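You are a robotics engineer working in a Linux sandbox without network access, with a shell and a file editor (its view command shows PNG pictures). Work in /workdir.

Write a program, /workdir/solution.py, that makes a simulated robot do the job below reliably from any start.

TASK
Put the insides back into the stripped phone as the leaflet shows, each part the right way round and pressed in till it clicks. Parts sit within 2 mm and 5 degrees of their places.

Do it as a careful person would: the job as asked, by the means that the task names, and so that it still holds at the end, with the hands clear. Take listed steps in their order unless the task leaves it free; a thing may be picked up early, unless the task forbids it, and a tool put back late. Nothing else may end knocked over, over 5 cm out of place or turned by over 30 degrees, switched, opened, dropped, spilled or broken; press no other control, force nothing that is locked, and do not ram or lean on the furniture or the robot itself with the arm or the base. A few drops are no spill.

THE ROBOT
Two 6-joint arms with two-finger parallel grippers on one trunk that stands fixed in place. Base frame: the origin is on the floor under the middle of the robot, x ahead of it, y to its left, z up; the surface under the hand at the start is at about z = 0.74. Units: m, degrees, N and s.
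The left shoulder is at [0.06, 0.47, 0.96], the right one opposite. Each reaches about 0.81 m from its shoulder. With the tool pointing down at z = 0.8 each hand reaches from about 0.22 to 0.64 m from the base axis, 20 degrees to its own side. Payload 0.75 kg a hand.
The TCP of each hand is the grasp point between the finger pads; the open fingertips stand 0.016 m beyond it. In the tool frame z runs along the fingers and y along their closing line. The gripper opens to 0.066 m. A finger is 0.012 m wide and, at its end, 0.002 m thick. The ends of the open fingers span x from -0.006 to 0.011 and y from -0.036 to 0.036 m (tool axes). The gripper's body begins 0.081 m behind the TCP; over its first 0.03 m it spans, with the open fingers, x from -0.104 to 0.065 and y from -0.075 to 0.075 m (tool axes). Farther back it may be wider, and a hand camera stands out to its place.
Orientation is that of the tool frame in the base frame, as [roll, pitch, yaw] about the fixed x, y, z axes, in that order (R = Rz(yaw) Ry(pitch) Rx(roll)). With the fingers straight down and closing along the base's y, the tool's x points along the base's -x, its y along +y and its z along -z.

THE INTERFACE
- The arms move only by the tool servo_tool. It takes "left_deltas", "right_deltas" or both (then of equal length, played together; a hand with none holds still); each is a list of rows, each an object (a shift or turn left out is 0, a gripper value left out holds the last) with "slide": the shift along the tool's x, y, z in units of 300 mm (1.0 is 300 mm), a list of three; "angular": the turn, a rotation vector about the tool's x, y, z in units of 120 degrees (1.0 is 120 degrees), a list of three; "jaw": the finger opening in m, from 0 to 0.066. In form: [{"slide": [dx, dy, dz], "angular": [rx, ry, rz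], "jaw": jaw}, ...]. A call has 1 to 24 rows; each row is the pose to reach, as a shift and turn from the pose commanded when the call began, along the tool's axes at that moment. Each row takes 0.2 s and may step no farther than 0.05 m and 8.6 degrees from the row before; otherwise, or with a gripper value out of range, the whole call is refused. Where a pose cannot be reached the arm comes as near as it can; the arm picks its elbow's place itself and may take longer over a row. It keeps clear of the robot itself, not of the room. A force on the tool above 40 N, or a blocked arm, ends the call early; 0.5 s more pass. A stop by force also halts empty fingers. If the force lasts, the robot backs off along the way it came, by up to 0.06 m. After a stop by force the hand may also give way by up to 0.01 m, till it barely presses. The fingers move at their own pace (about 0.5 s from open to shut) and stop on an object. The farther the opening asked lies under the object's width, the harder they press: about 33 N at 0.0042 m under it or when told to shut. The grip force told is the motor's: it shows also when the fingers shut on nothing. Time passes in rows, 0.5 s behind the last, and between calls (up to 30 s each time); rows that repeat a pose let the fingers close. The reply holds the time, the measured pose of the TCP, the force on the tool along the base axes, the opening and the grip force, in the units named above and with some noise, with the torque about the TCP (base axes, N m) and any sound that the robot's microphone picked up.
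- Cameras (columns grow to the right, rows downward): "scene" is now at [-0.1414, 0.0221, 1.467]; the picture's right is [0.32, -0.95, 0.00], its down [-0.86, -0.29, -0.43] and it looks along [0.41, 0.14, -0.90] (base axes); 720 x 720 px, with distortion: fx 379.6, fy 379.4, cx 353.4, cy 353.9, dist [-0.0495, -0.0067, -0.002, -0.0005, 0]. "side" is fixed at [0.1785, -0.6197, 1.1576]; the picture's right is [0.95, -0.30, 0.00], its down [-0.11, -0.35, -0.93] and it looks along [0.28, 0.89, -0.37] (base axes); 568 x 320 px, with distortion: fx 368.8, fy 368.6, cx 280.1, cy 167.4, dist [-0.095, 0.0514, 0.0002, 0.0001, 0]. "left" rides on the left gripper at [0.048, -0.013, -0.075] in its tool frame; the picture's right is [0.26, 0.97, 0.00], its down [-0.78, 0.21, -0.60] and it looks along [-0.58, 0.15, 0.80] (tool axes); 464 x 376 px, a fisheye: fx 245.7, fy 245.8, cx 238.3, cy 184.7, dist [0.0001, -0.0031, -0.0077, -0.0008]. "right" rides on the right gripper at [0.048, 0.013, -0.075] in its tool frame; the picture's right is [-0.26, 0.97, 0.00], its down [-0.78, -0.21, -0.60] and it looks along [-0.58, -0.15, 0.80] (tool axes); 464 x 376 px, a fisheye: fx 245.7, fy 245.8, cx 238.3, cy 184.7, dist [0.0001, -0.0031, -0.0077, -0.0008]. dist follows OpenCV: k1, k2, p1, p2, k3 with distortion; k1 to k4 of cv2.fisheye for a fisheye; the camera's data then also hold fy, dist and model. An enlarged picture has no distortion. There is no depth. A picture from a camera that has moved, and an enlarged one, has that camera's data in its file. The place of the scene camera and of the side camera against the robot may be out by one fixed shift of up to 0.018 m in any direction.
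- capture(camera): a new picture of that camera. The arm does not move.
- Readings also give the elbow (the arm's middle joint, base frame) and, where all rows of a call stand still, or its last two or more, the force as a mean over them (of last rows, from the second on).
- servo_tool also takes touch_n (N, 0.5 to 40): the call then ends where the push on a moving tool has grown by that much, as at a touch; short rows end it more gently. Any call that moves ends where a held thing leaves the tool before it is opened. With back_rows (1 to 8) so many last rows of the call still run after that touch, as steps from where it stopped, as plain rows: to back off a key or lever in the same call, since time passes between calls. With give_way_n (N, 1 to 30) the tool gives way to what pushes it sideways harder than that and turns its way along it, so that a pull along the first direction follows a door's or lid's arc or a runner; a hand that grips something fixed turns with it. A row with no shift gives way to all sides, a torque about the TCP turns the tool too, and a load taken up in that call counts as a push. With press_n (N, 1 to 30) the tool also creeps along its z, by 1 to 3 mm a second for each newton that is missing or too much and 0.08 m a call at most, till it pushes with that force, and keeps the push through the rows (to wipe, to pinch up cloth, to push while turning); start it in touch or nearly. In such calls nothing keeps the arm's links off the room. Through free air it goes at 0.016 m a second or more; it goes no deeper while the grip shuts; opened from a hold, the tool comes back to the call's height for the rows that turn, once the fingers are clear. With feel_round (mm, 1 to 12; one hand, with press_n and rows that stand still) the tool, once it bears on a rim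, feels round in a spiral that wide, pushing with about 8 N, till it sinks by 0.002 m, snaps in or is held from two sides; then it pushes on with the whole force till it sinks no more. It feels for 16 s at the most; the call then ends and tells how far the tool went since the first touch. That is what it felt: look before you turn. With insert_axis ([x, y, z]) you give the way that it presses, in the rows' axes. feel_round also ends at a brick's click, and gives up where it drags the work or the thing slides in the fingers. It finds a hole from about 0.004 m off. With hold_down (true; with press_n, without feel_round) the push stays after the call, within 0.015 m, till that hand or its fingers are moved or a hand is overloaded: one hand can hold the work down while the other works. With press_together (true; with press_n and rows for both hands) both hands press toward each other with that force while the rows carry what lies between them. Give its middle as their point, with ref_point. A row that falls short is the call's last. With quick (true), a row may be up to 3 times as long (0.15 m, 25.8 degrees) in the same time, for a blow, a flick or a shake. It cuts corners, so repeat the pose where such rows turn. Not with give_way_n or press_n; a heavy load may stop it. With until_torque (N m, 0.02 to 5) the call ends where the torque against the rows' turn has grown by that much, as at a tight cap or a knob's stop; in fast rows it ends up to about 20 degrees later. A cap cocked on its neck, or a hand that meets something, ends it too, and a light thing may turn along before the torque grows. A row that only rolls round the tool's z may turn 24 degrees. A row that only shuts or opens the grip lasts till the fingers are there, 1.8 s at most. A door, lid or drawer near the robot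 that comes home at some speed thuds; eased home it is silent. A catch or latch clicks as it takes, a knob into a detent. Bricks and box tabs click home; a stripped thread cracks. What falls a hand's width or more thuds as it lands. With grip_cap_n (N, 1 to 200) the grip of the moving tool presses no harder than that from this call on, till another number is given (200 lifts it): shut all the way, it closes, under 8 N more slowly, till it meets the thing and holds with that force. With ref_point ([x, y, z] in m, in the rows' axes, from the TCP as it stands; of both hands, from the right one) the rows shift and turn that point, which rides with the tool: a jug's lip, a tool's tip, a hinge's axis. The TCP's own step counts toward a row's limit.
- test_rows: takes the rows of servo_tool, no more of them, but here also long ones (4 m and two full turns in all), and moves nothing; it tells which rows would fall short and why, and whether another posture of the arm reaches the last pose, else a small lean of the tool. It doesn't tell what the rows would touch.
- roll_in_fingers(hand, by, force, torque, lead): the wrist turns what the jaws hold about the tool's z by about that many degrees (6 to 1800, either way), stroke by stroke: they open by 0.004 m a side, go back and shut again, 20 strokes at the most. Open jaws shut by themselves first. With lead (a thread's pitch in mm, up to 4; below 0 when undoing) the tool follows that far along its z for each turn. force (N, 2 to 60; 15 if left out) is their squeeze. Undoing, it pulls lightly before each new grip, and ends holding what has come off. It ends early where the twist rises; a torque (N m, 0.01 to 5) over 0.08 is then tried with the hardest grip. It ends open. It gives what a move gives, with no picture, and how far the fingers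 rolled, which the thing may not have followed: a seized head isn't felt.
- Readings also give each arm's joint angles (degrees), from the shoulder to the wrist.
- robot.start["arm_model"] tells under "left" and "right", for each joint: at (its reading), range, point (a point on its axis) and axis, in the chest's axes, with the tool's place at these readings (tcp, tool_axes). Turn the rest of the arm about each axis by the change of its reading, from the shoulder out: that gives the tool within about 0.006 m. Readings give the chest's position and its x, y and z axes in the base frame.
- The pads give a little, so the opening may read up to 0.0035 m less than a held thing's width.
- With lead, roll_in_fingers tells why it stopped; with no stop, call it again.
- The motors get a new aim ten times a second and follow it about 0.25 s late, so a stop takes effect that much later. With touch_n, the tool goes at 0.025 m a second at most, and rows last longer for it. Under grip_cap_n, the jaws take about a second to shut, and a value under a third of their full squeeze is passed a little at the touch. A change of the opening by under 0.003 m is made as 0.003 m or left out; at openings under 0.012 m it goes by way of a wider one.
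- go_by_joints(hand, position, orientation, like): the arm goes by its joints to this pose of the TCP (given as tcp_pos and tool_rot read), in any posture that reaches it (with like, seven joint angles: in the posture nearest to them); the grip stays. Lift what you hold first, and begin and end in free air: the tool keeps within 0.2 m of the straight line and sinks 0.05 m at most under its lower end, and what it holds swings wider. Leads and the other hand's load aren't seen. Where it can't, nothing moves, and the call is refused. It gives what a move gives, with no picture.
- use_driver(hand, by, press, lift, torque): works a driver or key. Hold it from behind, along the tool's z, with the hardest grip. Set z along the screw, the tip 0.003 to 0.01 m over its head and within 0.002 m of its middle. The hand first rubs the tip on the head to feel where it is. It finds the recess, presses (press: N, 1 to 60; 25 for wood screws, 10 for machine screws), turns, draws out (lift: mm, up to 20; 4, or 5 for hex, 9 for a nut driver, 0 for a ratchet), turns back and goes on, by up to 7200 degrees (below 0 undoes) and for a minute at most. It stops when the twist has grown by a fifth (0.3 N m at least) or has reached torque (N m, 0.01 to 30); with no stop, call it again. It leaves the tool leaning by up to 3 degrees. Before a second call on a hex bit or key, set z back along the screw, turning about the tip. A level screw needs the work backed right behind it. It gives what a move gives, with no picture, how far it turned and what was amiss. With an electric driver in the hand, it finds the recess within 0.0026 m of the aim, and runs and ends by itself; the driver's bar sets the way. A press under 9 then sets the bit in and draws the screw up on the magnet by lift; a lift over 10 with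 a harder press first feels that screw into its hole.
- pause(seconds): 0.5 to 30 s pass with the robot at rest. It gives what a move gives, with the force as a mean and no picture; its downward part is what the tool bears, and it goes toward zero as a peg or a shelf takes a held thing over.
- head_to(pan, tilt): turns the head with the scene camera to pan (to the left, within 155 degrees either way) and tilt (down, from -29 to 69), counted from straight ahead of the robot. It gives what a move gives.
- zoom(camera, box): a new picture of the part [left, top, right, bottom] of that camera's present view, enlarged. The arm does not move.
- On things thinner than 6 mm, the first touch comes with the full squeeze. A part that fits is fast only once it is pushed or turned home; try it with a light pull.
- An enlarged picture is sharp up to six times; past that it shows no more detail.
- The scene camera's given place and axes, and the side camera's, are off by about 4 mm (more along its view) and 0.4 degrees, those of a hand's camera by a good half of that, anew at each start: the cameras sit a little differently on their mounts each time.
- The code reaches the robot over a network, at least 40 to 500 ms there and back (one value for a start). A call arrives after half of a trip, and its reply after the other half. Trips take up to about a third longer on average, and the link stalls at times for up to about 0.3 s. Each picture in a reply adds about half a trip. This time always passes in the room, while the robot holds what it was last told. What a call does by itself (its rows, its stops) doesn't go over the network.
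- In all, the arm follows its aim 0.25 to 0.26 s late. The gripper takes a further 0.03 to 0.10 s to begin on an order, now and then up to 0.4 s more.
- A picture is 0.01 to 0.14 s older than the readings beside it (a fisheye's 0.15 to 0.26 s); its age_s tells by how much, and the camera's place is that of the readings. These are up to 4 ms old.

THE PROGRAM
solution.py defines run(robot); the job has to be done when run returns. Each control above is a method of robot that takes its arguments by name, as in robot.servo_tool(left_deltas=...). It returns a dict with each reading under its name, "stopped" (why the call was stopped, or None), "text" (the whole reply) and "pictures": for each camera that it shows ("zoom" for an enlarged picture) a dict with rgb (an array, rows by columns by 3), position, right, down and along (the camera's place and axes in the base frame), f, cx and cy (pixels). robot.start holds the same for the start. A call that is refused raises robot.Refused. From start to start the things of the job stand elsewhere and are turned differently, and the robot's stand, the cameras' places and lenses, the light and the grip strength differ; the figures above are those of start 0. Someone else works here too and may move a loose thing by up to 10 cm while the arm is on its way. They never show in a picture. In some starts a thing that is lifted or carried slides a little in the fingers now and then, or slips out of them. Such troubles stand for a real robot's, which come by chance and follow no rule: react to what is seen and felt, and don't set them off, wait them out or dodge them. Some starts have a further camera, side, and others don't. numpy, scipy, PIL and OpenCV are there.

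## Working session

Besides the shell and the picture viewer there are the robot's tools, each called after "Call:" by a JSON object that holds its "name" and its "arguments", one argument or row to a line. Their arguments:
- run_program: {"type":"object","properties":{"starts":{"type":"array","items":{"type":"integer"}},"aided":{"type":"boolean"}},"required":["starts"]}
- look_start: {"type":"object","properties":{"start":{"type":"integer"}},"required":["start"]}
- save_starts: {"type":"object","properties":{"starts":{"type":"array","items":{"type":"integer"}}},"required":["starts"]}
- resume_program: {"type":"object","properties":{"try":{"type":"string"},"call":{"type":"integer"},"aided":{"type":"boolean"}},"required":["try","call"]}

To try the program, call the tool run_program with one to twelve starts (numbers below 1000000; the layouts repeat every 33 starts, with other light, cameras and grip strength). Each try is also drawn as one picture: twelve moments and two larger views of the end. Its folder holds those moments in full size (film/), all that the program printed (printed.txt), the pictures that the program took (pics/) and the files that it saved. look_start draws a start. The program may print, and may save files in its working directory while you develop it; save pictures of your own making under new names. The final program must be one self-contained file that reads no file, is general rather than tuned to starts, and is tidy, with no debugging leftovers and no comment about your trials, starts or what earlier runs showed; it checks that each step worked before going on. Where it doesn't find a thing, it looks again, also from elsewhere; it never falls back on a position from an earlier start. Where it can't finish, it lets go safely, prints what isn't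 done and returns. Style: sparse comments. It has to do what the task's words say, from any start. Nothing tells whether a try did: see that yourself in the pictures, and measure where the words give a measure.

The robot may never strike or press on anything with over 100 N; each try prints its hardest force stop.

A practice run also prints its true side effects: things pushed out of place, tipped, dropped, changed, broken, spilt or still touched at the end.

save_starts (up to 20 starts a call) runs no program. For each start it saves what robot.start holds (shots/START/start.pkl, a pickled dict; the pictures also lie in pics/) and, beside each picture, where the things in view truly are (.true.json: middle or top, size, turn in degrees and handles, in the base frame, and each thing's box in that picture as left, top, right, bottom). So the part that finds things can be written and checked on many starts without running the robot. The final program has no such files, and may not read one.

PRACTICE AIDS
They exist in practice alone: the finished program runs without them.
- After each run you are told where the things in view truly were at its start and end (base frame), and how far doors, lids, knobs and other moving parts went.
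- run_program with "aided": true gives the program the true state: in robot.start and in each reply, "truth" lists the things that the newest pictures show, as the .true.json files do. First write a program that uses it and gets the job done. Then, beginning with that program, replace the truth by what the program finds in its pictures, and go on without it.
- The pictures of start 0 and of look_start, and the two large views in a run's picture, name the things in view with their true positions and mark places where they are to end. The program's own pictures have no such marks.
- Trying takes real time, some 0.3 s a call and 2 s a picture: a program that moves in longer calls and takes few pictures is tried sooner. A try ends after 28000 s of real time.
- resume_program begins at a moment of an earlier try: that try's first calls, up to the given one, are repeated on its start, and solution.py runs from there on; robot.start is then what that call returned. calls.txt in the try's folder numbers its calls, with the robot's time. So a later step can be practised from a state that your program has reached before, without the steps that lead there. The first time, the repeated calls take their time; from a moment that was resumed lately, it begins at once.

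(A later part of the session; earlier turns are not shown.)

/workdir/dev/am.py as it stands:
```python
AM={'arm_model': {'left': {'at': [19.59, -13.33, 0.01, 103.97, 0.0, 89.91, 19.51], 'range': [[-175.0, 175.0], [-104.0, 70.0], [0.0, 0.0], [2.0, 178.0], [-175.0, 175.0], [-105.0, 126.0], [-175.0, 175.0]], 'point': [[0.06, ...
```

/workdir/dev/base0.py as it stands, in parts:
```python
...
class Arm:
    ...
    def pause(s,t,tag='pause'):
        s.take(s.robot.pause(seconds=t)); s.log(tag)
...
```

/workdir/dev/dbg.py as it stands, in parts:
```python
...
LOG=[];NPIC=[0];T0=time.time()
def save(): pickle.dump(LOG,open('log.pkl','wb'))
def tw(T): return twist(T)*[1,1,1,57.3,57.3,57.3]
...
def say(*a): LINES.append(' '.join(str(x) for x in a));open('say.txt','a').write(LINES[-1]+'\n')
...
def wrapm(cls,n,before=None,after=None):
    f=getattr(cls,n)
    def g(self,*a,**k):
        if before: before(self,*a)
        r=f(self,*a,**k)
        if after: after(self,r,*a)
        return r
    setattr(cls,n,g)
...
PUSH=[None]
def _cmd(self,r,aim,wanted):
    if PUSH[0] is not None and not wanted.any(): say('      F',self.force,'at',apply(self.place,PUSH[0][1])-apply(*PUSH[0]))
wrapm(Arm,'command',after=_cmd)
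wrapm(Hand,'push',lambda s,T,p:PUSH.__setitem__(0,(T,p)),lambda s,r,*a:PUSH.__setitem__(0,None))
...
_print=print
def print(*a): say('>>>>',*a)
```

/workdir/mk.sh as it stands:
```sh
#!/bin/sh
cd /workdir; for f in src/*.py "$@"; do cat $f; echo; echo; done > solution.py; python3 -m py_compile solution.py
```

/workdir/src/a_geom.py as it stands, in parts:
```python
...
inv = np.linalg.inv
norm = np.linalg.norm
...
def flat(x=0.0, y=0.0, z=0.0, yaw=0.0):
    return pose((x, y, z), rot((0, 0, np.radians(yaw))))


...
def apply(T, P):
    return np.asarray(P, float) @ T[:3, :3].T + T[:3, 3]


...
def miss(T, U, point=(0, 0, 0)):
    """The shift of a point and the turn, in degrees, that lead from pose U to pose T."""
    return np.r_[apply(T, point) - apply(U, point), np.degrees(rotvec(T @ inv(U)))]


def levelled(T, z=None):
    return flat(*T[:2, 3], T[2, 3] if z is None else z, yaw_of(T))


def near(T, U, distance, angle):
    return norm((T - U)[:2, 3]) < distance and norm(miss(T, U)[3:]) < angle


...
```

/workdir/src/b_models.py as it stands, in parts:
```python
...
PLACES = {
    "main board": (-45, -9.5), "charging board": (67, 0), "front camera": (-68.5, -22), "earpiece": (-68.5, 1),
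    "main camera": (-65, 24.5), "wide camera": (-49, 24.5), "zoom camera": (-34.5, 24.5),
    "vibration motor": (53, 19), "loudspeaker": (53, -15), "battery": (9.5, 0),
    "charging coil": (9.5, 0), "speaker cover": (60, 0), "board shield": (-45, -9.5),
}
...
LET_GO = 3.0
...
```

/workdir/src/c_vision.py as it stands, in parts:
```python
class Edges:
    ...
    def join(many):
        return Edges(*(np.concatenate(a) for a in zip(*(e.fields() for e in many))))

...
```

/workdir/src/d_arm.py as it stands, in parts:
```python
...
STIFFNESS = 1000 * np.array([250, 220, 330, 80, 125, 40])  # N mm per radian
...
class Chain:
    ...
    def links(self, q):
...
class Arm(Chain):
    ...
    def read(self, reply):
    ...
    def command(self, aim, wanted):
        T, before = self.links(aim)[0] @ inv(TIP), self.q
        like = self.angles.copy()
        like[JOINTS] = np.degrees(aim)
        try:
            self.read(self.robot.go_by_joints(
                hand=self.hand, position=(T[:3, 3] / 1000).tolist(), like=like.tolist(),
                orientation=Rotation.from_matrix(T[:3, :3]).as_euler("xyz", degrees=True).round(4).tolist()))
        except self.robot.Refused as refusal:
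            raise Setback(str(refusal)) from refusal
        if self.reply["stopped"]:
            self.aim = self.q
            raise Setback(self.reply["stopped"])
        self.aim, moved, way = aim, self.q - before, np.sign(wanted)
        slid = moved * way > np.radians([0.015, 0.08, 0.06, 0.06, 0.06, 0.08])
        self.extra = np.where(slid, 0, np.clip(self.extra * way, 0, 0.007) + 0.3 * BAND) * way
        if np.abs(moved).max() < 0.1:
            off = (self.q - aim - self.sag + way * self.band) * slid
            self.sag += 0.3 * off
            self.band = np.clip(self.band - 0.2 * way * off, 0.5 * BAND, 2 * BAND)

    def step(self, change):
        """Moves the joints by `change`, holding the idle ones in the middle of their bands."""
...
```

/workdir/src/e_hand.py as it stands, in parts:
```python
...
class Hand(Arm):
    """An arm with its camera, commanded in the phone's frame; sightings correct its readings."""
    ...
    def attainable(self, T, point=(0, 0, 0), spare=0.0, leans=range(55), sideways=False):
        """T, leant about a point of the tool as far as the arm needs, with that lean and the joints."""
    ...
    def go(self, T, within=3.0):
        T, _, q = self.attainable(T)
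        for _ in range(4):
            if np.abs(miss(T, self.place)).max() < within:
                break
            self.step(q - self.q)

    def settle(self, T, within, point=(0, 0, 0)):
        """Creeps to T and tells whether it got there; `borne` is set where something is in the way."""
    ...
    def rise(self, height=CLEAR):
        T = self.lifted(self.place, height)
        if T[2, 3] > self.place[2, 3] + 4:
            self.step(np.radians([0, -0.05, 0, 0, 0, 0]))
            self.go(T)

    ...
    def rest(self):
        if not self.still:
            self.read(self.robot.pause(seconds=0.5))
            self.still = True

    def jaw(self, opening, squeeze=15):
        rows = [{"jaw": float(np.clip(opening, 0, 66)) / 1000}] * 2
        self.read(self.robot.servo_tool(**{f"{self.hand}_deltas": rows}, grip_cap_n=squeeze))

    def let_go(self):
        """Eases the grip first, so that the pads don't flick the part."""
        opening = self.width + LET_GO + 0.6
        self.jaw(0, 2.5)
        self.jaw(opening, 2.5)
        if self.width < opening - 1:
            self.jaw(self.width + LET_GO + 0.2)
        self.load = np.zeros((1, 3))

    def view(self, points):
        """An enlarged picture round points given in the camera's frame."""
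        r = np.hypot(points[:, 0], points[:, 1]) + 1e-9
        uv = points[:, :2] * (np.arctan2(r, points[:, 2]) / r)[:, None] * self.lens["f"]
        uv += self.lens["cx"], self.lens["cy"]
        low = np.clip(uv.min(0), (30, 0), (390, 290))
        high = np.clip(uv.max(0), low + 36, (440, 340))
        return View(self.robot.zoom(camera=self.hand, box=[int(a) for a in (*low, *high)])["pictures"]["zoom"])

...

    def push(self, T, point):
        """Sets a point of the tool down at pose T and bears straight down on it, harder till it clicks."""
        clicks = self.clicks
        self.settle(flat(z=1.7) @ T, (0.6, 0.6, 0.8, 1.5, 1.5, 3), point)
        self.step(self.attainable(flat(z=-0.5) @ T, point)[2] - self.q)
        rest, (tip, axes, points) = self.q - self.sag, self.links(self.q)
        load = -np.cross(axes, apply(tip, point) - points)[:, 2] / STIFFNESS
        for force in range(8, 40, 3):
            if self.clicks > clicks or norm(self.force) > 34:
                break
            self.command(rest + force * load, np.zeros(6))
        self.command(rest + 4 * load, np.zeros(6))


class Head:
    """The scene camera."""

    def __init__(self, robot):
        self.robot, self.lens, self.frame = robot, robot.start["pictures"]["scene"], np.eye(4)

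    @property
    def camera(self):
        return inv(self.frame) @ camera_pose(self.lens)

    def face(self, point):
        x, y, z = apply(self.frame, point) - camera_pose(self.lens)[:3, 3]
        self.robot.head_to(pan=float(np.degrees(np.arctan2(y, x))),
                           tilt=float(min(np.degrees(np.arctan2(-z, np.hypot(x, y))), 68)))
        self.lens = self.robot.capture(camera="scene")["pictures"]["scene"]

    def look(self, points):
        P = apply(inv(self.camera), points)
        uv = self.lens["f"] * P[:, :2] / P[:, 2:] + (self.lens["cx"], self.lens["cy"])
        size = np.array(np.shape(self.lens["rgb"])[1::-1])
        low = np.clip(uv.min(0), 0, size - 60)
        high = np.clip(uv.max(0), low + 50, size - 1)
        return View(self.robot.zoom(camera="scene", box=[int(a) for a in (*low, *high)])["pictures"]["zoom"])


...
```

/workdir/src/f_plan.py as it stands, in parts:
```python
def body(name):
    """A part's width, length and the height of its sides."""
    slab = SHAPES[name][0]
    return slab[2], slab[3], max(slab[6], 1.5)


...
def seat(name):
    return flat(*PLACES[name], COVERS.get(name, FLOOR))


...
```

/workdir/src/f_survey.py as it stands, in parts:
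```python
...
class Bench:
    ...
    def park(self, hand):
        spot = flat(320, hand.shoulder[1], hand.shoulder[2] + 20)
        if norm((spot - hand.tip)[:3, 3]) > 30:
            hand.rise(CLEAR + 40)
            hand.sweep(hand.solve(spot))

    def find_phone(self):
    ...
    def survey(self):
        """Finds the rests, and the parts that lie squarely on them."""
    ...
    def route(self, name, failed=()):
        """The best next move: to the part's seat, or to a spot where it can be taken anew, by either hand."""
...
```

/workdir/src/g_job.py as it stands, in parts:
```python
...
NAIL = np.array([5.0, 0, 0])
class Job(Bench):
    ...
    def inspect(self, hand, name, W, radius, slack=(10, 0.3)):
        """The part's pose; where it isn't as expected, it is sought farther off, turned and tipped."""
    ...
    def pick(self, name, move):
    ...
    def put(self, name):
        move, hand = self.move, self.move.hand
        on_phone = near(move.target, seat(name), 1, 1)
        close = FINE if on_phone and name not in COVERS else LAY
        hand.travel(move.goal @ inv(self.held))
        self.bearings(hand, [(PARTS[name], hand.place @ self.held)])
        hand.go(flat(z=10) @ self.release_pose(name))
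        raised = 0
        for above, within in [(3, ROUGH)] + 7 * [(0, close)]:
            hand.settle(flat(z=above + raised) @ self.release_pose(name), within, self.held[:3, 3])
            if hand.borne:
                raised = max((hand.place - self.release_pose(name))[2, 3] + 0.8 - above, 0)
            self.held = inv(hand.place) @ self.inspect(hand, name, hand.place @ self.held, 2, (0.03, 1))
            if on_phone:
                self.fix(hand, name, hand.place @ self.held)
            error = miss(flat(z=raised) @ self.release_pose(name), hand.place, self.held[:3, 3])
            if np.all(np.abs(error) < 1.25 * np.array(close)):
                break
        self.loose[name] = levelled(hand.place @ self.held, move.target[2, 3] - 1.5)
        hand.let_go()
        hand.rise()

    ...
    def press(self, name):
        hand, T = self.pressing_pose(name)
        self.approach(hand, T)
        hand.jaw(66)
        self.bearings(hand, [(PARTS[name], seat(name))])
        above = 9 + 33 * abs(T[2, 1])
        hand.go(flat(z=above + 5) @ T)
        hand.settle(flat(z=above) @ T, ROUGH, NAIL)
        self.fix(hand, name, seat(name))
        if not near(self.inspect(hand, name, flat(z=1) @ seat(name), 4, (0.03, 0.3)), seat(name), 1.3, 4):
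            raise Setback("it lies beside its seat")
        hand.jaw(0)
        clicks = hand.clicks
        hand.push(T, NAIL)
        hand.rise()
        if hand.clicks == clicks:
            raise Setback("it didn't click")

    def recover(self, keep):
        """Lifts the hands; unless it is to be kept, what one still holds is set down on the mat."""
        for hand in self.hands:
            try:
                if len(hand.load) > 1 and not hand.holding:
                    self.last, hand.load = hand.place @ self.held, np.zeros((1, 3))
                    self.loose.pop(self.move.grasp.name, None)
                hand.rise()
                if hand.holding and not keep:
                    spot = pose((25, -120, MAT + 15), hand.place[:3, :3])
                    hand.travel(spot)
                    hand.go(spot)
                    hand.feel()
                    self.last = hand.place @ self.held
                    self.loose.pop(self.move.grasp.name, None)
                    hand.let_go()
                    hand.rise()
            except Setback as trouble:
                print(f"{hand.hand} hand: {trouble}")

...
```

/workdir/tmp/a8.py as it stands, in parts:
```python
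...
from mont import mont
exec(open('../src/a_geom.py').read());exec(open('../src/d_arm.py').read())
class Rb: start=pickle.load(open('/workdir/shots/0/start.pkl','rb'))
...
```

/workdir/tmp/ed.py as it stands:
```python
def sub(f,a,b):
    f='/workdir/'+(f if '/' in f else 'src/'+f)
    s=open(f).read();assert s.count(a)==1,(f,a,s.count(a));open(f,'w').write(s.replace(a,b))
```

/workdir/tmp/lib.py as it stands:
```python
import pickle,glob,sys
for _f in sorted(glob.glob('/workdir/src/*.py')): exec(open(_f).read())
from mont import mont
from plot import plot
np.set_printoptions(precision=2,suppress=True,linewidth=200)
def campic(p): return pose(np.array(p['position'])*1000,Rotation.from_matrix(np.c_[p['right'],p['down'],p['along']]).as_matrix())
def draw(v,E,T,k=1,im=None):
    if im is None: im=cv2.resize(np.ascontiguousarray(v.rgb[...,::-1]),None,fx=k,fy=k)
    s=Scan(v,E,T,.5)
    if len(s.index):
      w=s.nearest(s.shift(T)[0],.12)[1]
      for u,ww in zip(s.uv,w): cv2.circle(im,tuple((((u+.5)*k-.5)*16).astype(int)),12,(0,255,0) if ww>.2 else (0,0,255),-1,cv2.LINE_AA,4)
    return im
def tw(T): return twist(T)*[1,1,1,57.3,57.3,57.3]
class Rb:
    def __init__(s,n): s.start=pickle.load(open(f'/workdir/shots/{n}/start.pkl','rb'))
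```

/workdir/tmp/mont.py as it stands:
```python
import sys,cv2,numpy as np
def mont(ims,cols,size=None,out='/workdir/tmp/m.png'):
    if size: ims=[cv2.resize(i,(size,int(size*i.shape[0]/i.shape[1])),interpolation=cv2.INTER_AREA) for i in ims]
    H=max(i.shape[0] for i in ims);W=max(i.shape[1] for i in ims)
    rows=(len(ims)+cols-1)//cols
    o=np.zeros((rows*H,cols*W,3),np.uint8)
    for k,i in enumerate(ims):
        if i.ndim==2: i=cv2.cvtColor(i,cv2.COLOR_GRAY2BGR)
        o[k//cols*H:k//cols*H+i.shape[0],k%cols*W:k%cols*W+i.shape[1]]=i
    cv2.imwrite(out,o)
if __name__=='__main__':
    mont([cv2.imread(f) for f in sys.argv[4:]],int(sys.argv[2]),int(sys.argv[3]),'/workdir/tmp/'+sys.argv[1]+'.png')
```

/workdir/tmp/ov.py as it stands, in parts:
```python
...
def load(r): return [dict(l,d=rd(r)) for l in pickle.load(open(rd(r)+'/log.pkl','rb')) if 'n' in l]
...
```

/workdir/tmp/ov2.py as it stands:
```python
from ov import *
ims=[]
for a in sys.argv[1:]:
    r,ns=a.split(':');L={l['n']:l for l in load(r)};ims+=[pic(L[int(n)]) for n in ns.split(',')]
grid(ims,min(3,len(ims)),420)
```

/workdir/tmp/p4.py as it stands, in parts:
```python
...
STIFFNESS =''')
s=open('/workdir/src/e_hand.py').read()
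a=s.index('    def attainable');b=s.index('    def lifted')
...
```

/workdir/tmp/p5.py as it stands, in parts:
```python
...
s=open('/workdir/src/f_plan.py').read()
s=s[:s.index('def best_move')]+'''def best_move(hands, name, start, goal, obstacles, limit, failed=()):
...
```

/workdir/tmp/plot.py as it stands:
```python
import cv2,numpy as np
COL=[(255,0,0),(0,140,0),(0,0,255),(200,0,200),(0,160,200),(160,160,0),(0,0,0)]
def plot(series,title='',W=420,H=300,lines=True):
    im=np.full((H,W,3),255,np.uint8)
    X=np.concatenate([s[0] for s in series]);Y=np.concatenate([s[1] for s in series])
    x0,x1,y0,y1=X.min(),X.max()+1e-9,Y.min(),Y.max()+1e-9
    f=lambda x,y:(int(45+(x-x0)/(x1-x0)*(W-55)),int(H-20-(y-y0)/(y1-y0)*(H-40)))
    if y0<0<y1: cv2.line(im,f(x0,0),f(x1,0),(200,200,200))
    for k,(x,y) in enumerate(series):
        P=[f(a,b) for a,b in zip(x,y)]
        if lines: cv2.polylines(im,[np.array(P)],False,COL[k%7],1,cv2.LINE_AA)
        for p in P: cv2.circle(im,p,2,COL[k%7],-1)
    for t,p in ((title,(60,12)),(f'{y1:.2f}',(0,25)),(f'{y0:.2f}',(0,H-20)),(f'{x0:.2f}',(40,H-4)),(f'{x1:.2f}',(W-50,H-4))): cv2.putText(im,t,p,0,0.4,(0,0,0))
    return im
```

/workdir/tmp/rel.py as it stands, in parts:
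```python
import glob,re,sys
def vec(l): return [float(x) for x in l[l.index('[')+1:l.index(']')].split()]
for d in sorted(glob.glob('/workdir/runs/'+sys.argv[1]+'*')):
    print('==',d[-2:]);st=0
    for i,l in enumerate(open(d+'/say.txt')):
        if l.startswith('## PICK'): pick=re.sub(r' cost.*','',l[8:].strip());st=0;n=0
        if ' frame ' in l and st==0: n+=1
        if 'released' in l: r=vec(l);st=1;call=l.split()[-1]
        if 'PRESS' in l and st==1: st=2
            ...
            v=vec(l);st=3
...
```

```bash
cd /workdir && python3 - <<'EOF'
import sys;sys.path.insert(0,'tmp')
from ed import sub
sub('src/d_arm.py',"""self.sag += 0.3 * off
            self.band = np.clip(self.band - 0.2 * way * off""","""self.sag += 0.08 * off
            self.band = np.clip(self.band - 0.08 * way * off""")
sub('dev/dbg.py',"wrapm(Arm,'command',after=_cmd)","""CMD=[]
wrapm(Arm,'command',lambda s,aim,w:CMD.append([s.hand,s.q,s.aim,aim,w,s.sag.copy(),s.band,s.extra]),lambda s,r,*a:(CMD[-1].append(s.q),_cmd(s,r,*a)))""")
sub('dev/dbg.py',"def save(): pickle.dump(LOG,open('log.pkl','wb'))","def save(): pickle.dump(LOG,open('log.pkl','wb'));pickle.dump(CMD,open('cmd.pkl','wb'))")
EOF
cat > dev/rs.py <<'EOF'
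def resumed(robot,done):
    robot.start.update(AM);robot.start.update(robot.pause(seconds=.5))
    robot.start['pictures']={h:robot.capture(camera=h)['pictures'][h] for h in ('left','right','scene')}
    job=Job(robot)
    for hand in job.hands:
        hand.go(flat(z=50)@hand.place);job.park(hand)
    job.seated={n:seat(n) for n in list(PLACES)[:done]}
    job.find_phone();job.survey();job.last=flat()
    return job
EOF
cat > dev/e20.py <<'EOF'
def drops(job,name,N,variants):
    R={v:[] for v in variants};k=[0]
    def let_go(h):
        m=job.move
        if not near(m.target,seat(name),1,1): return _lg(h)
        v=variants[k[0]%len(variants)];k[0]+=1
        def row(j,**o): h.read(h.robot.servo_tool(**{f'{h.hand}_deltas':[{'jaw':j/1000}]},**o))
        span=m.grasp.span
        if v=='A': row(0,grip_cap_n=2.5)
        h.step(np.zeros(6));h.rest();a=h.place;W=a@job.held
        if v=='E': row(span+.1)
        row(span+3.4);h.rest();h.load=np.zeros((1,3))
        U=job.inspect(h,name,levelled(W,seat(name)[2,3]+1.2),4,(0.03,0.3))
        d=miss(U,W);R[v].append((norm((h.place-a)[:2,3]),norm(d[:2]),d[5]));say('DROP',v,R[v][-1],'call',CALLS[0])
    _lg=Hand.let_go;Hand.let_go=let_go
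    for i in range(N):
        try: job.pick(name,job.route(name));job.put(name)
        except Setback as e:
            print(e);job.recover(False)
            if name not in job.loose: break
    Hand.let_go=_lg
    for v in variants: _print(name,v,' '.join(f'{a:.1f}/{b:.1f}/{c:.1f}' for a,b,c in R[v]))
EOF
cat > dev/e21.py <<'EOF'
def run(robot):
    try: drops(resumed(robot,11),'speaker cover',30,'ABE')
    finally: save()
EOF
./mk.sh dev/dbg.py dev/am.py dev/rs.py dev/e20.py dev/e21.py
```

```text
(no output)
```

Call:
{"name": "resume_program", "arguments": {
  "try": "036_start58",
  "call": 1811
}}

```text
start 58: the program ran to its end; ended at 2361 s after 1002 calls; force stops 0; side effects: none; picture: runs/046_start58/film.png
truly, at the start (base frame, m): main board middle [0.54, 0.229, 0.753], turned -89.0 degrees; charging board middle [0.512, -0.113, 0.753], turned -94.0 degrees; earpiece middle [0.539, 0.315, 0.754], turned -89.0 degrees; front camera middle [0.54, 0.279, 0.754], turned -89.0 degrees; main camera middle [0.46, 0.219, 0.755], turned -89.0 degrees; wide camera middle [0.459, 0.309, 0.755], turned -89.0 degrees; zoom camera middle [0.46, 0.264, 0.755], turned 1.0 degrees; loudspeaker middle [0.432, -0.11, 0.753], turned -94.0 degrees; vibration motor middle [0.428, -0.155, 0.753], turned -4.0 degrees; phone battery middle [0.506, -0.187, 0.753], turned -94.0 degrees; board shield middle [0.62, 0.23, 0.752], turned -89.0 degrees; speaker cover middle [0.425, -0.199, 0.752], turned -94.0 degrees; charging coil middle [0.619, 0.3, 0.752], turned -89.0 degrees; long parts rest middle [0.54, 0.265, 0.745], turned -89.0 degrees; stripped phone frame middle [0.532, 0.061, 0.762], turned -94.0 degrees; short parts rest middle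 [0.473, -0.158, 0.745], turned -94.0 degrees
truly, at the end (base frame, m): main board middle [0.527, 0.107, 0.763], turned -95.0 degrees; charging board middle [0.527, -0.006, 0.763], turned -95.0 degrees; earpiece middle [0.539, 0.129, 0.764], turned -94.0 degrees; front camera middle [0.516, 0.131, 0.764], turned -93.0 degrees; main camera middle [0.562, 0.124, 0.765], turned -94.0 degrees; wide camera middle [0.561, 0.108, 0.765], turned -94.0 degrees; zoom camera middle [0.56, 0.093, 0.765], turned -94.0 degrees; loudspeaker middle [0.513, 0.01, 0.763], turned -94.0 degrees; vibration motor middle [0.547, 0.007, 0.763], turned -94.0 degrees; phone battery middle [0.532, 0.052, 0.764], turned -95.0 degrees; board shield middle [0.62, 0.23, 0.752], turned -89.0 degrees; speaker cover middle [0.529, 0.007, 0.766], turned -81.0 degrees; charging coil middle [0.532, 0.052, 0.767], turned -95.0 degrees; stripped phone frame middle [0.533, 0.061, 0.762], turned -95.0 degrees; short parts rest middle [0.473, -0.158, 0.745], turned -94.0 degrees; leaflet middle [0.77, 0.0, 0.869], turned -93.0 degrees
speaker cover A 0.0/0.5/2.3 0.2/1.0/0.2 0.0/0.8/-0.9 0.3/0.7/-0.2 0.5/0.5/0.6
speaker cover B 0.6/0.6/-0.4 0.2/0.8/1.4 0.1/0.1/0.0 0.8/0.2/-0.2 0.2/0.3/1.0
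speaker cover E 0.7/0.3/-0.7 0.4/0.7/-0.5 0.2/0.2/-0.0 0.4/0.9/0.1
```

```bash
cd /workdir && grep '##\|>>>\|!!' runs/046_start58/say.txt | sed 's/## PICK speaker cover//;s/ to .*//' | uniq -c | cut -c1-110; tail -42 runs/046_start58/say.txt | head -28 | sed 's/  */ /g' | cut -c1-110
```

```text
      1  r yaw0 lean30 sk0 ti0 off6 h-2.0 gap10  cost2.0
      1  r yaw0 lean30 sk0 ti0 off6 h-2.0 gap5  cost2.1
      2  r yaw0 lean30 sk0 ti0 off6 h-2.0 gap5  cost2.0
      1 >>>> it has
      1  r yaw0 lean30 sk0 ti0 off0 h-0.7 gap5 G cost5.0
      2  r yaw0 lean30 sk0 ti0 off6 h-2.0 gap5  cost2.1
      6  r yaw0 lean30 sk0 ti0 off6 h-2.0 gap5  cost2.0
      1 >>>> it has
      1  r yaw0 lean30 sk0 ti0 off0 h-0.8 gap5 G cost4.9
      1  r yaw0 lean30 sk0 ti0 off6 h-2.0 gap5  cost2.0
      1 >>>> it has
      1  r yaw0 lean30 sk0 ti0 off0 h-0.8 gap5 G cost4.8
      1 >>>> it has
      1  r yaw0 lean30 sk0 ti0 off6 h-0.2 gap5 G cost6.4
      1  r yaw0 lean30 sk0 ti0 off6 h-2.0 gap5  cost2.1
      1  r yaw0 lean30 sk0 ti0 off6 h-2.0 gap5  cost2.0
      1 >>>> it has
      1  r yaw0 lean30 sk0 ti0 off0 h-0.7 gap5 G cost5.2
      1   !! call 0 t 2360.7 [] stopped (right hand): the held thing left the tool; the comm 32.5
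      1 >>>> stopped (right hand): the held thing left the tool; the commanded pose is now the measured one
 v217 r speake r2 s0.61 [-0.04 0.01 0. -0.93 0.33 0.38]
 v218 r frame r2 s0.81 [-0.31 0.62 0.44 0.07 -0.1 -0.07]
 v220 r speake r2 s0.62 [ 0.02 -0. 0. -0.67 0.51 0.01]
 v221 r frame r2 s0.79 [-0.03 0.11 -0.01 0.05 0.02 -0.02]
 v223 r speake r2 s0.63 [-0.02 -0.02 0. -0.57 0.55 0.04]
 v224 r frame r2 s0.80 [ 0.09 -0.23 0.01 0.1 -0.02 0.05]
 v226 r speake r4 s0.85 [ 0.01 -0.53 -0.01 0.15 -0.19 0.64]
DROP A (np.float64(0.5273938157439844), np.float64(0.529369152538598), np.float64(0.6405678462112557)) call 0
 == released [-0.41 -0.11 -1.91 0.15 -0.19 0.62] call 0
## PICK speaker cover r yaw0 lean30 sk0 ti0 off6 h-2.0 gap5 cost2.1 to [60. 0. 10.] call 0 real 1464
 v227 r phone r7 s0.70 [-0.26 1.32 0.24 -0.36 -0.13 0.16]
 v228 r speake r12 s0.84 [-0.2 0.54 0.07 0.14 -0.1 -0.07]
 v229 r speake r4 s0.86 [ 0.23 -0.3 -0.15 0.06 -0.07 0.02]
 v230 r speake r2 s0.71 [ 0.03 -0.17 0.02 -0.18 0.24 -0.03]
 feel [62.6 -0.36 7.98]
 v231 r speake r2 s0.64 [ 0.4 -0.66 0.02 -0.27 0.19 -0.06]
 grip 55.1 13.1
 held [ 0.53 -0.43 -0.38 -0.33 0.33 0.47] call 0
 v232 r phone r7 s0.76 [-0.09 0.54 0.1 -0.2 -0.11 -0. ]
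 v233 r speake r2 s0.62 [-0.51 0.05 0.01 -1.2 0.62 -0.42]
 v234 r frame r2 s0.77 [-0.05 -0.43 0.29 0.1 -0.11 -0.36]
 v236 r speake r2 s0.66 [-0.05 0. 0.01 -0.04 0.54 0.04]
 v237 r frame r2 s0.79 [-0.21 0.16 -0.01 0.1 0.05 0.02]
 v239 r speake r4 s0.85 [-0.31 0.09 -0.01 0.13 -0.16 0.99]
DROP B (np.float64(0.21743982187272923), np.float64(0.32197142155816794), np.float64(0.9932866436057617)) call
 == released [-0.39 -0.19 -1.91 0.13 -0.16 0.62] call 0
## PICK speaker cover r yaw0 lean30 sk0 ti0 off6 h-2.0 gap5 cost2.0 to [60. 0. 10.] call 0 real 1500
 v240 r phone r7 s0.67 [-0.1 -0.05 0.28 -0.07 -0.13 -0.09]
```

```bash
cd /workdir/tmp && cat > cm.py <<'EOF'
from lib import *
C=pickle.load(open(f'/workdir/runs/{sys.argv[1]}/cmd.pkl','rb'));C=[c for c in C if len(c)==9 and c[0][0]==sys.argv[2]]
q0,a0,a,w,sag,band,ex,q=[np.degrees([c[i] for c in C]) for i in range(1,9)]
sm=(np.abs(q-q0).max(1)<3)&(np.abs(q-np.median(q,0)).max(1)<8)
print(sm.sum(),'q',np.median(q,0),'\nsag',sag[sm].mean(0),sag[sm].std(0),'band',band[sm].mean(0))
ims=[]
for j in range(6):
    d=(q-q0)[sm,j];o=(q0-a)[sm,j];k=np.abs(o-np.median(o))<(2.5 if j==1 else 1.2);k&=np.abs(d)<1
    ims.append(plot([(-o[k&m],d[k&m]) for m in (w[sm,j]==0,w[sm,j]!=0)],f'j{j} move vs aim-q0',400,280,False))
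cv2.imwrite('m.png',np.vstack([np.hstack(ims[:3]),np.hstack(ims[3:])]))
EOF
python3 cm.py 046_start58 r
```

```text
451 q [ 38.06  61.55  45.74  26.92  53.76 122.22] 
sag [ 0.01  1.7   0.16 -0.16  0.14  0.02] [0.01 0.09 0.07 0.03 0.07 0.03] band [0.18 1.29 0.35 0.16 0.25 0.16]
```

View /workdir/tmp/m.png

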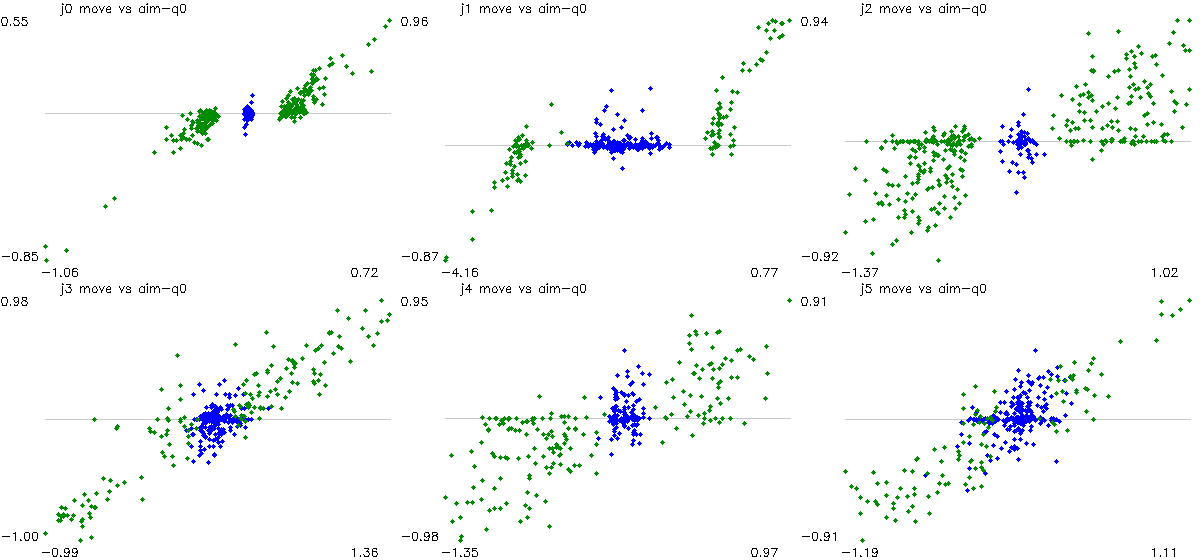

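```bash
cd /workdir
python3 - <<'EOF'
import sys;sys.path.insert(0,'tmp')
from ed import sub
s=open('src/e_hand.py').read()
a=s.index('    def push(self');b=s.index('class Head')
s=s[:a]+'''    def touch(self, T, point):
        """Sets a point of the tool down at pose T; gives the aim that holds it there, and the aim's change per N."""
        self.settle(flat(z=1.7) @ T, (0.6, 0.6, 0.8, 1.5, 1.5, 3), point)
        self.step(self.attainable(flat(z=-0.5) @ T, point)[2] - self.q)
        tip, axes, points = self.links(self.q)
        levers = np.cross(axes, apply(tip, point) - points) @ self.frame[:3, :3]
        return self.q - self.sag, levers / np.c_[STIFFNESS]

    def push(self, T, point):
        """Bears straight down, harder till it clicks."""
        clicks, (rest, give) = self.clicks, self.touch(T, point)
        for force in range(8, 40, 3):
            if self.clicks > clicks or norm(self.force) > 34:
                break
            self.command(rest - force * give[:, 2], np.zeros(6))
        self.command(rest - 4 * give[:, 2], np.zeros(6))

    def drag(self, T, point, shift):
        """Bears down lightly and draws what lies under the point along by `shift`."""
        rest, give = self.touch(T, point)
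        spring = inv(give.T @ (give * np.c_[STIFFNESS]))[:2, :2]
        force = np.array([0, 0, self.band[1] / give[1, 2] - 3])
        self.command(rest + give @ force, np.zeros(6))
        goal = apply(self.place, point)[:2] + shift
        for _ in range(25):
            left = goal - apply(self.place, point)[:2]
            if left @ shift < 0.1 * norm(shift) or norm(force[:2]) > 16:
                break
            pull = spring @ left * min(0.8 / norm(left), 2)
            force[:2] += pull * min(1.2 / norm(pull), 1)
            self.command(rest + give @ force, np.zeros(6))
        self.command(self.q - self.sag, np.zeros(6))


'''+s[b:]
a=s.index('    def let_go(self');b=s.index('    def view(self')
s=s[:a]+'''    def let_go(self, span):
        """Opens in two stages, so that the pads don't flick the part."""
        self.jaw(span + 0.1)
        self.jaw(span + LET_GO + 0.4)
        self.load = np.zeros((1, 3))

'''+s[b:]
open('src/e_hand.py','w').write(s)
sub('src/e_hand.py','''        rows = [{"jaw": float(np.clip(opening, 0, 66)) / 1000}] * 2
''','''        rows = [{"jaw": float(np.clip(opening, 0, 66)) / 1000}] * (1 if opening > self.width else 2)
''')
s=open('src/g_job.py').read()
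s=s.replace('hand.let_go()','hand.let_go(self.move.grasp.span)')
a=s.index('        if not near(self.inspect(hand, name, flat(z=1)');b=s.index('    def recover')
s=s[:a]+'''        W = self.inspect(hand, name, levelled(self.loose[name], seat(name)[2, 3] + 1.3), 4, (0.03, 0.3))
        hand.jaw(0)
        if near(W, seat(name), 0.7, 3):
            hand.push(T, NAIL)
        else:
            w, h = np.maximum(np.array(body(name)[:2]) / 2 - 4.5, 0)
            spots = np.array([(0, 0, 0), (0, h, 0), (0, -h, 0)])
            shifts = (apply(seat(name), spots) - apply(W, spots))[:, :2]
            k = np.argmax(norm(shifts, axis=1) * (1.3, 1, 1))
            hand.drag(flat(*(spots[k, :2] - shifts[k])) @ T, NAIL, shifts[k])
        hand.rise()

'''+s[b:]
open('src/g_job.py','w').write(s)
EOF
cat >> dev/dbg.py <<'EOF'
wrapm(Hand,'drag',lambda s,T,p,sh:(PUSH.__setitem__(0,(T,p)),say('  DRAG',sh)),lambda s,r,*a:PUSH.__setitem__(0,None))
EOF
cat > dev/e22.py <<'EOF'
def run(robot):
    try:
        job=resumed(robot,DONE);name=list(PLACES)[DONE];job.loose[name]=flat(z=1.3)@seat(name)
        for k in range(7):
            try: job.press(name)
            except Setback as e: _print(e);break
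            _print(tw(inv(seat(name))@job.loose[name])[[0,1,5]],end=' ')
            if sum(h.clicks for h in job.hands): _print('click');break
    finally: save()
EOF
echo DONE=2 > dev/p.py; ./mk.sh dev/dbg.py dev/am.py dev/rs.py dev/e22.py dev/p.py
```

```text
(no output)
```

Call:
{"name": "resume_program", "arguments": {
  "try": "036_start40",
  "call": 318
}}

```text
start 40: the program ran to its end; ended at 397 s after 91 calls; force stops 0; side effects: none; picture: runs/047_start40/film.png
truly, at the start (base frame, m): main board middle [0.54, 0.303, 0.751], turned -79.0 degrees; charging board middle [0.565, -0.018, 0.751], turned -97.0 degrees; earpiece middle [0.524, 0.387, 0.751], turned -79.0 degrees; front camera middle [0.531, 0.352, 0.751], turned -79.0 degrees; main camera middle [0.463, 0.279, 0.752], turned -79.0 degrees; wide camera middle [0.446, 0.367, 0.752], turned -79.0 degrees; zoom camera middle [0.455, 0.323, 0.752], turned 11.0 degrees; loudspeaker middle [0.485, -0.011, 0.751], turned -97.0 degrees; vibration motor middle [0.479, -0.055, 0.751], turned -7.0 degrees; phone battery middle [0.555, -0.091, 0.751], turned -97.0 degrees; board shield middle [0.619, 0.317, 0.75], turned -79.0 degrees; speaker cover middle [0.473, -0.099, 0.75], turned -97.0 degrees; charging coil middle [0.606, 0.386, 0.75], turned -79.0 degrees; short parts rest middle [0.524, -0.061, 0.742], turned -97.0 degrees; long parts rest middle [0.533, 0.338, 0.742], turned -79.0 degrees; stripped phone frame middle [0.564, 0.135, 0.76], turned -88.0 degrees
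truly, at the end (base frame, m): main board middle [0.553, 0.179, 0.761], turned -88.0 degrees; charging board middle [0.567, 0.068, 0.761], turned -88.0 degrees; earpiece middle [0.524, 0.387, 0.751], turned -79.0 degrees; front camera middle [0.54, 0.202, 0.761], turned -88.0 degrees; main camera middle [0.463, 0.279, 0.752], turned -79.0 degrees; wide camera middle [0.446, 0.367, 0.752], turned -79.0 degrees; zoom camera middle [0.455, 0.323, 0.752], turned 11.0 degrees; loudspeaker middle [0.485, -0.011, 0.751], turned -97.0 degrees; vibration motor middle [0.479, -0.055, 0.751], turned -7.0 degrees; phone battery middle [0.555, -0.091, 0.751], turned -97.0 degrees; board shield middle [0.619, 0.317, 0.75], turned -79.0 degrees; speaker cover middle [0.473, -0.099, 0.75], turned -97.0 degrees; charging coil middle [0.606, 0.386, 0.75], turned -79.0 degrees; stripped phone frame middle [0.565, 0.135, 0.76], turned -88.0 degrees; long parts rest middle [0.533, 0.338, 0.742], turned -79.0 degrees; short parts rest middle [0.524, -0.061, 0.742], turned -97.0 degrees
[-0.71 -1.86 -1.01] click
```

```bash
cd /workdir && tail -24 runs/047_start40/say.txt | sed 's/  */ /g' | cut -c1-100; echo DONE=7 > dev/p.py; ./mk.sh dev/dbg.py dev/am.py dev/rs.py dev/e22.py dev/p.py
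```

```text
 v5 h batter r70 s0.73 [26. 35.08 0.04 0.09 0.01 0. ]
 v5 h chargi r70 s0.16 [ 25.93 57.85 0. 0.02 0.02 -89.91]
 v5 h speake r70 s0.91 [ 44.13 -44.92 -0.01 -0.02 0. -0.04]
 v5 h board r70 s0.33 [24.93 18.22 -0.01 -0.07 0.05 90.29]
 PRESS
 calib 0.94 [-44.65 -12.72 94.2 ]
 v12 l long r64 s0.95 [ 3.52 11.71 -9.59 0.7 -2.92 4.38]
 v13 l phone r21 s0.87 [-0.04 3.7 0.87 0.12 -0.49 -0.01]
 v14 l phone r14 s0.82 [-1.07 -2.75 -0.03 1.12 -0.82 0. ]
 v15 l phone r8 s0.82 [ 0.77 1.47 -0.28 -0.69 -0.14 -0.09]
 v16 l frame r2 s0.90 [ 0.35 0.01 1.18 -0.41 0.2 0.07]
 v18 l front r4 s0.65 [-0.71 -1.86 0. -0.32 -0.07 -1.01]
 DRAG [0.71 1.86]
 !! call 0 t 387.1 ['heard: snap'] 0.0
 F [ 2.2 -0.1 8.5] at [ 0.16 0.45 -1.26]
 F [0.6 0.1 7.9] at [ 0.18 0.34 -1.47]
 F [-3.1 1.5 7.5] at [ 0.18 0.34 -1.47]
 F [-0.6 -0.8 7.5] at [ 0.16 0.36 -1.46]
 F [-5.6 3.1 5.6] at [ 0.15 0.36 -1.36]
 F [-1. 0.4 4.5] at [ 0.76 1.2 -1.19]
 F [-3.7 1.4 3.4] at [ 0.76 1.2 -1.19]
 F [-3.2 2. 1.9] at [ 0.87 1.4 -0.99]
 F [-5.3 2.5 2.3] at [ 1.16 2.62 -0.91]
 F [ 0.2 -1. 0.1] at [ 1.39 2.83 -0.92]
```

Call:
{"name": "resume_program", "arguments": {
  "try": "036_start55",
  "call": 1130
}}

```text
start 55: the program ran to its end; ended at 1203 s after 178 calls; force stops 0; side effects: none; picture: runs/048_start55/film.png
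truly, at the start (base frame, m): main board middle [0.59, 0.295, 0.75], turned -83.0 degrees; charging board middle [0.622, -0.04, 0.75], turned -87.0 degrees; earpiece middle [0.579, 0.381, 0.751], turned -83.0 degrees; front camera middle [0.584, 0.345, 0.751], turned -83.0 degrees; main camera middle [0.511, 0.277, 0.752], turned -83.0 degrees; wide camera middle [0.5, 0.366, 0.752], turned -83.0 degrees; zoom camera middle [0.506, 0.321, 0.752], turned 7.0 degrees; loudspeaker middle [0.543, -0.047, 0.75], turned -87.0 degrees; vibration motor middle [0.545, -0.091, 0.75], turned 3.0 degrees; phone battery middle [0.626, -0.113, 0.75], turned -87.0 degrees; board shield middle [0.669, 0.305, 0.749], turned -83.0 degrees; speaker cover middle [0.547, -0.135, 0.749], turned -87.0 degrees; charging coil middle [0.661, 0.374, 0.749], turned -83.0 degrees; long parts rest middle [0.585, 0.331, 0.742], turned -83.0 degrees; stripped phone frame middle [0.603, 0.133, 0.759], turned -87.0 degrees; short parts rest middle [0.59, -0.089, 0.742], turned -87.0 degrees
truly, at the end (base frame, m): main board middle [0.591, 0.177, 0.76], turned -87.0 degrees; charging board middle [0.606, 0.066, 0.76], turned -87.0 degrees; earpiece middle [0.6, 0.201, 0.761], turned -88.0 degrees; front camera middle [0.577, 0.2, 0.761], turned -87.0 degrees; main camera middle [0.624, 0.199, 0.762], turned -88.0 degrees; wide camera middle [0.625, 0.183, 0.762], turned -88.0 degrees; zoom camera middle [0.625, 0.169, 0.762], turned -87.0 degrees; loudspeaker middle [0.543, -0.047, 0.75], turned -87.0 degrees; vibration motor middle [0.625, 0.081, 0.76], turned -87.0 degrees; phone battery middle [0.626, -0.113, 0.75], turned -87.0 degrees; board shield middle [0.669, 0.305, 0.749], turned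 -83.0 degrees; speaker cover middle [0.547, -0.135, 0.749], turned -87.0 degrees; charging coil middle [0.66, 0.374, 0.749], turned -83.0 degrees; stripped phone frame middle [0.603, 0.133, 0.759], turned -87.0 degrees; short parts rest middle [0.59, -0.089, 0.742], turned -87.0 degrees; long parts rest middle [0.585, 0.331, 0.742], turned -83.0 degrees
[  0.08   0.16 -12.29] [ -0.39   0.37 -12.11] [-0.07  0.39 -1.28] click
```

```bash
cd /workdir && grep -A100 -m1 DRAG runs/048_start55/say.txt | sed 's/  */ /g' | cut -c1-100
```

```text
 DRAG [-1.68 0.01]
 F [ 1.7 -1.1 5.5] at [ 0.74 -0.21 1.08]
 F [-3.9 2.1 7.8] at [ 0.05 -1.13 0.92]
 F [-4.1 2.8 7.7] at [-0.18 -1.43 0.79]
 F [ 0.6 -0.7 12.3] at [-0.06 -1.11 0.52]
 F [-2.5 0.5 11.2] at [-0.06 -1.11 0.52]
 F [-3.1 0.8 12.7] at [-0.07 -1.03 0.53]
 F [-4.8 2.8 12.4] at [ 0.03 -1.04 0.53]
 F [-0.9 -1.2 11.6] at [-0.05 -1. 0.62]
 F [-6.7 2.8 10.5] at [ 0.05 -1.01 0.63]
 F [-3.9 0.2 9.5] at [ 0.03 -1.04 0.63]
 F [-0.3 -1.9 8.8] at [-0.05 -1.01 0.72]
 F [-7.2 1.5 8.5] at [ 0.05 -0.92 0.72]
 F [-2.6 -1.7 8.6] at [-0.05 -0.92 0.73]
 F [-2.6 -1.3 8.4] at [-0.05 -0.92 0.73]
 F [-4.8 -1. 8. ] at [-0.04 -0.82 0.72]
 F [-0.8 -3.1 8.3] at [-0.3 -0.48 1.12]
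 F [-2. -2.4 8.1] at [-0.49 -0.28 1.13]
 F [ 2.3 -5.2 8.4] at [-1. -0.33 0.82]
 F [-2.3 3. 4.9] at [-0.85 0.2 0.74]
 PRESS
 v19 l phone r7 s0.86 [ 0.61 0.89 -0.11 -0.72 -0.03 -0.01]
 v20 l frame r2 s0.93 [ 0.02 0.57 -0.3 -0.31 0.07 0.23]
 v22 l vibrat r4 s0.85 [-0.5 0.1 -0. 0.08 0.28 0.18]
 DRAG [ 1.96 -0.54]
 F [ 4.8 -3. 7.7] at [ 0.16 -0.3 -0.33]
 F [ 2.4 -1.4 7.1] at [ 0.17 -0.31 -0.33]
 F [ 4.6 -1.8 8. ] at [ 0.15 -0.21 -0.52]
 F [ 3.4 -1.4 9.5] at [ 0.26 -0.22 -0.52]
 F [0.2 1.4 7.9] at [ 0.26 -0.21 -0.52]
 F [-2.5 1.8 7.6] at [ 0.27 -0.2 -0.52]
 F [-2.9 2.7 6.1] at [ 0.25 -0.32 -0.33]
 F [3. 0.8 5.7] at [ 0.77 -0.32 -0. ]
 F [-1. 2.5 5. ] at [ 0.78 -0.22 -0.1 ]
 F [-3. 2.8 5.3] at [ 0.78 -0.22 -0.1 ]
 F [-3.5 4.9 3.8] at [ 1.24 -0.77 0.07]
 F [0.3 0.1 1.4] at [ 4.69 -3.18 0.29]
 F [-2.1 1.7 0.5] at [ 4.36 -3.27 -0.03]
 PRESS
 v23 l phone r7 s0.84 [ 0.63 1.6 -0.57 -0.72 0.21 0.27]
 v24 l frame r2 s0.91 [-0.24 0.56 -0.2 -0.17 -0.02 0.28]
 v26 l vibrat r4 s0.86 [ 0.31 0.08 -0.01 -0.17 -0.05 10.83]
 F [ 2.3 -1.8 5.4] at [0.26 0.4 0.66]
 F [ 2.6 -0.7 8.3] at [0.18 0.17 0.56]
 !! call 0 t 1200.7 ['heard: snap'] 0.0
 F [-1. 0.9 10.4] at [-0.54 -0.27 -0.57]
 F [-1.2 0.9 5.5] at [-0.55 -0.49 -0.58]
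```

```bash
cd /workdir && cat > dev/p.py <<'EOF'
DONE=11
Hand.drag=lambda s,T,p,sh:s.push(flat(0,-20*np.sign(T[1,3]))@T,p)
EOF
sed -i 's/range(7)/range(globals().get("NN",7))/' dev/e22.py; echo NN=2 >> dev/p.py; ./mk.sh dev/dbg.py dev/am.py dev/rs.py dev/e22.py dev/p.py
```

```text
(no output)
```

Call:
{"name": "resume_program", "arguments": {
  "try": "036_start58",
  "call": 1865
}}

```text
start 58: the program ran to its end; ended at 1661 s after 100 calls; force stops 0; side effects: none; picture: runs/049_start58/film.png
truly, at the start (base frame, m): main board middle [0.54, 0.229, 0.753], turned -89.0 degrees; charging board middle [0.512, -0.113, 0.753], turned -94.0 degrees; earpiece middle [0.539, 0.315, 0.754], turned -89.0 degrees; front camera middle [0.54, 0.279, 0.754], turned -89.0 degrees; main camera middle [0.46, 0.219, 0.755], turned -89.0 degrees; wide camera middle [0.459, 0.309, 0.755], turned -89.0 degrees; zoom camera middle [0.46, 0.264, 0.755], turned 1.0 degrees; loudspeaker middle [0.432, -0.11, 0.753], turned -94.0 degrees; vibration motor middle [0.428, -0.155, 0.753], turned -4.0 degrees; phone battery middle [0.506, -0.187, 0.753], turned -94.0 degrees; board shield middle [0.62, 0.23, 0.752], turned -89.0 degrees; speaker cover middle [0.425, -0.199, 0.752], turned -94.0 degrees; charging coil middle [0.619, 0.3, 0.752], turned -89.0 degrees; long parts rest middle [0.54, 0.265, 0.745], turned -89.0 degrees; stripped phone frame middle [0.532, 0.061, 0.762], turned -94.0 degrees; short parts rest middle [0.473, -0.158, 0.745], turned -94.0 degrees
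truly, at the end (base frame, m): main board middle [0.525, 0.106, 0.763], turned -95.0 degrees; charging board middle [0.526, -0.006, 0.763], turned -94.0 degrees; earpiece middle [0.538, 0.129, 0.764], turned -94.0 degrees; front camera middle [0.515, 0.131, 0.764], turned -93.0 degrees; main camera middle [0.561, 0.124, 0.765], turned -94.0 degrees; wide camera middle [0.559, 0.108, 0.765], turned -94.0 degrees; zoom camera middle [0.558, 0.093, 0.765], turned -93.0 degrees; loudspeaker middle [0.512, 0.009, 0.763], turned -94.0 degrees; vibration motor middle [0.546, 0.006, 0.763], turned -94.0 degrees; phone battery middle [0.531, 0.051, 0.764], turned -94.0 degrees; board shield middle [0.62, 0.23, 0.752], turned -89.0 degrees; speaker cover middle [0.527, 0.001, 0.766], turned -94.0 degrees; charging coil middle [0.531, 0.051, 0.767], turned -94.0 degrees; stripped phone frame middle [0.531, 0.061, 0.762], turned -94.0 degrees; short parts rest middle [0.473, -0.158, 0.745], turned -94.0 degrees; leaflet middle [0.77, 0.0, 0.869], turned -93.0 degrees
[-0.56 -0.41 -0.42] click
```

```bash
cd /workdir && grep -A100 -m1 PRESS runs/049_start58/say.txt | sed 's/  */ /g' | cut -c1-100; cd tmp; python3 ov2.py 036_start58:317,323 049_start58:18
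```

```text
 PRESS
 calib 0.95 [-48.21 -12.69 93.93]
 v12 l long r64 s0.95 [16.7 -3.44 1.13 1.58 2.27 -4.77]
 v13 l phone r20 s0.70 [-0.47 4.88 0.09 0.48 0.35 -0.26]
 v14 l phone r14 s0.75 [ 2.25 -1.88 -1.73 1.48 0.53 0.05]
 v15 l phone r8 s0.70 [-0.2 0.67 -0.66 -0.39 0.06 -0.49]
 v16 l frame r2 s0.81 [-0.3 0.22 0.59 -0.84 -0.45 -0.16]
 v18 l speake r4 s0.83 [-0.56 -0.41 -0. -0.1 0.08 -0.42]
 F [-2.5 2.7 8.7] at [ 0.46 -0.15 0.13]
 F [ 2.9 -3.4 12.4] at [ 0.55 -0.24 -0.06]
 F [ 2.5 -3.1 16.3] at [ 0.48 -0.17 -0.25]
 F [ 1.3 -2. 17.7] at [ 0.16 -0.7 -0.29]
 F [ 5.7 -4.8 18.8] at [ 0.06 -0.7 -0.39]
 !! call 0 t 1655.8 ['heard: snap'] 0.0
 F [ 6.6 -5.9 17.7] at [ 0.37 -0.65 -1.27]
 F [-2.3 2.6 8.6] at [ 0.37 -0.75 -1.07]
```

View /workdir/tmp/m.png

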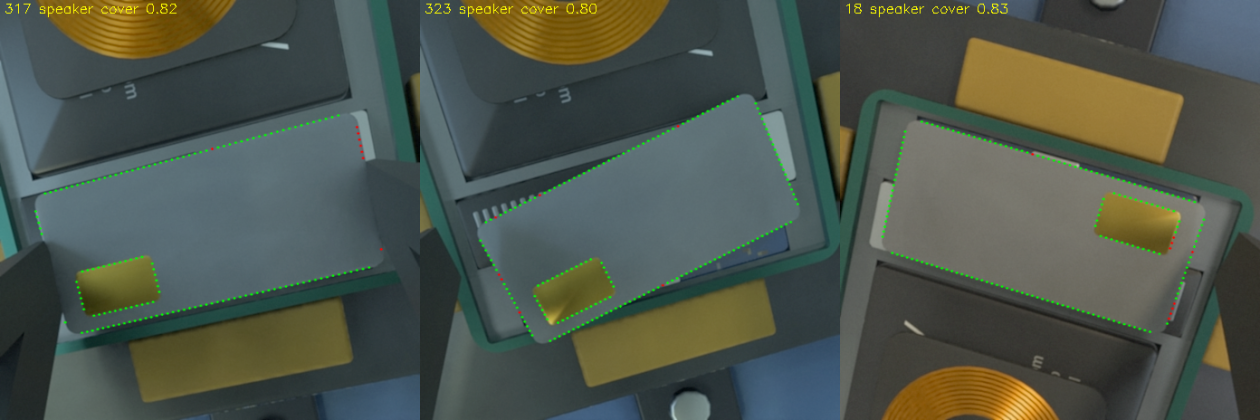

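```bash
cd /workdir && cat dev/p.py && ./mk.sh dev/dbg.py dev/am.py dev/rs.py dev/e22.py dev/p.py
```

```text
DONE=11
Hand.drag=lambda s,T,p,sh:s.push(flat(0,-20*np.sign(T[1,3]))@T,p)
NN=2
```

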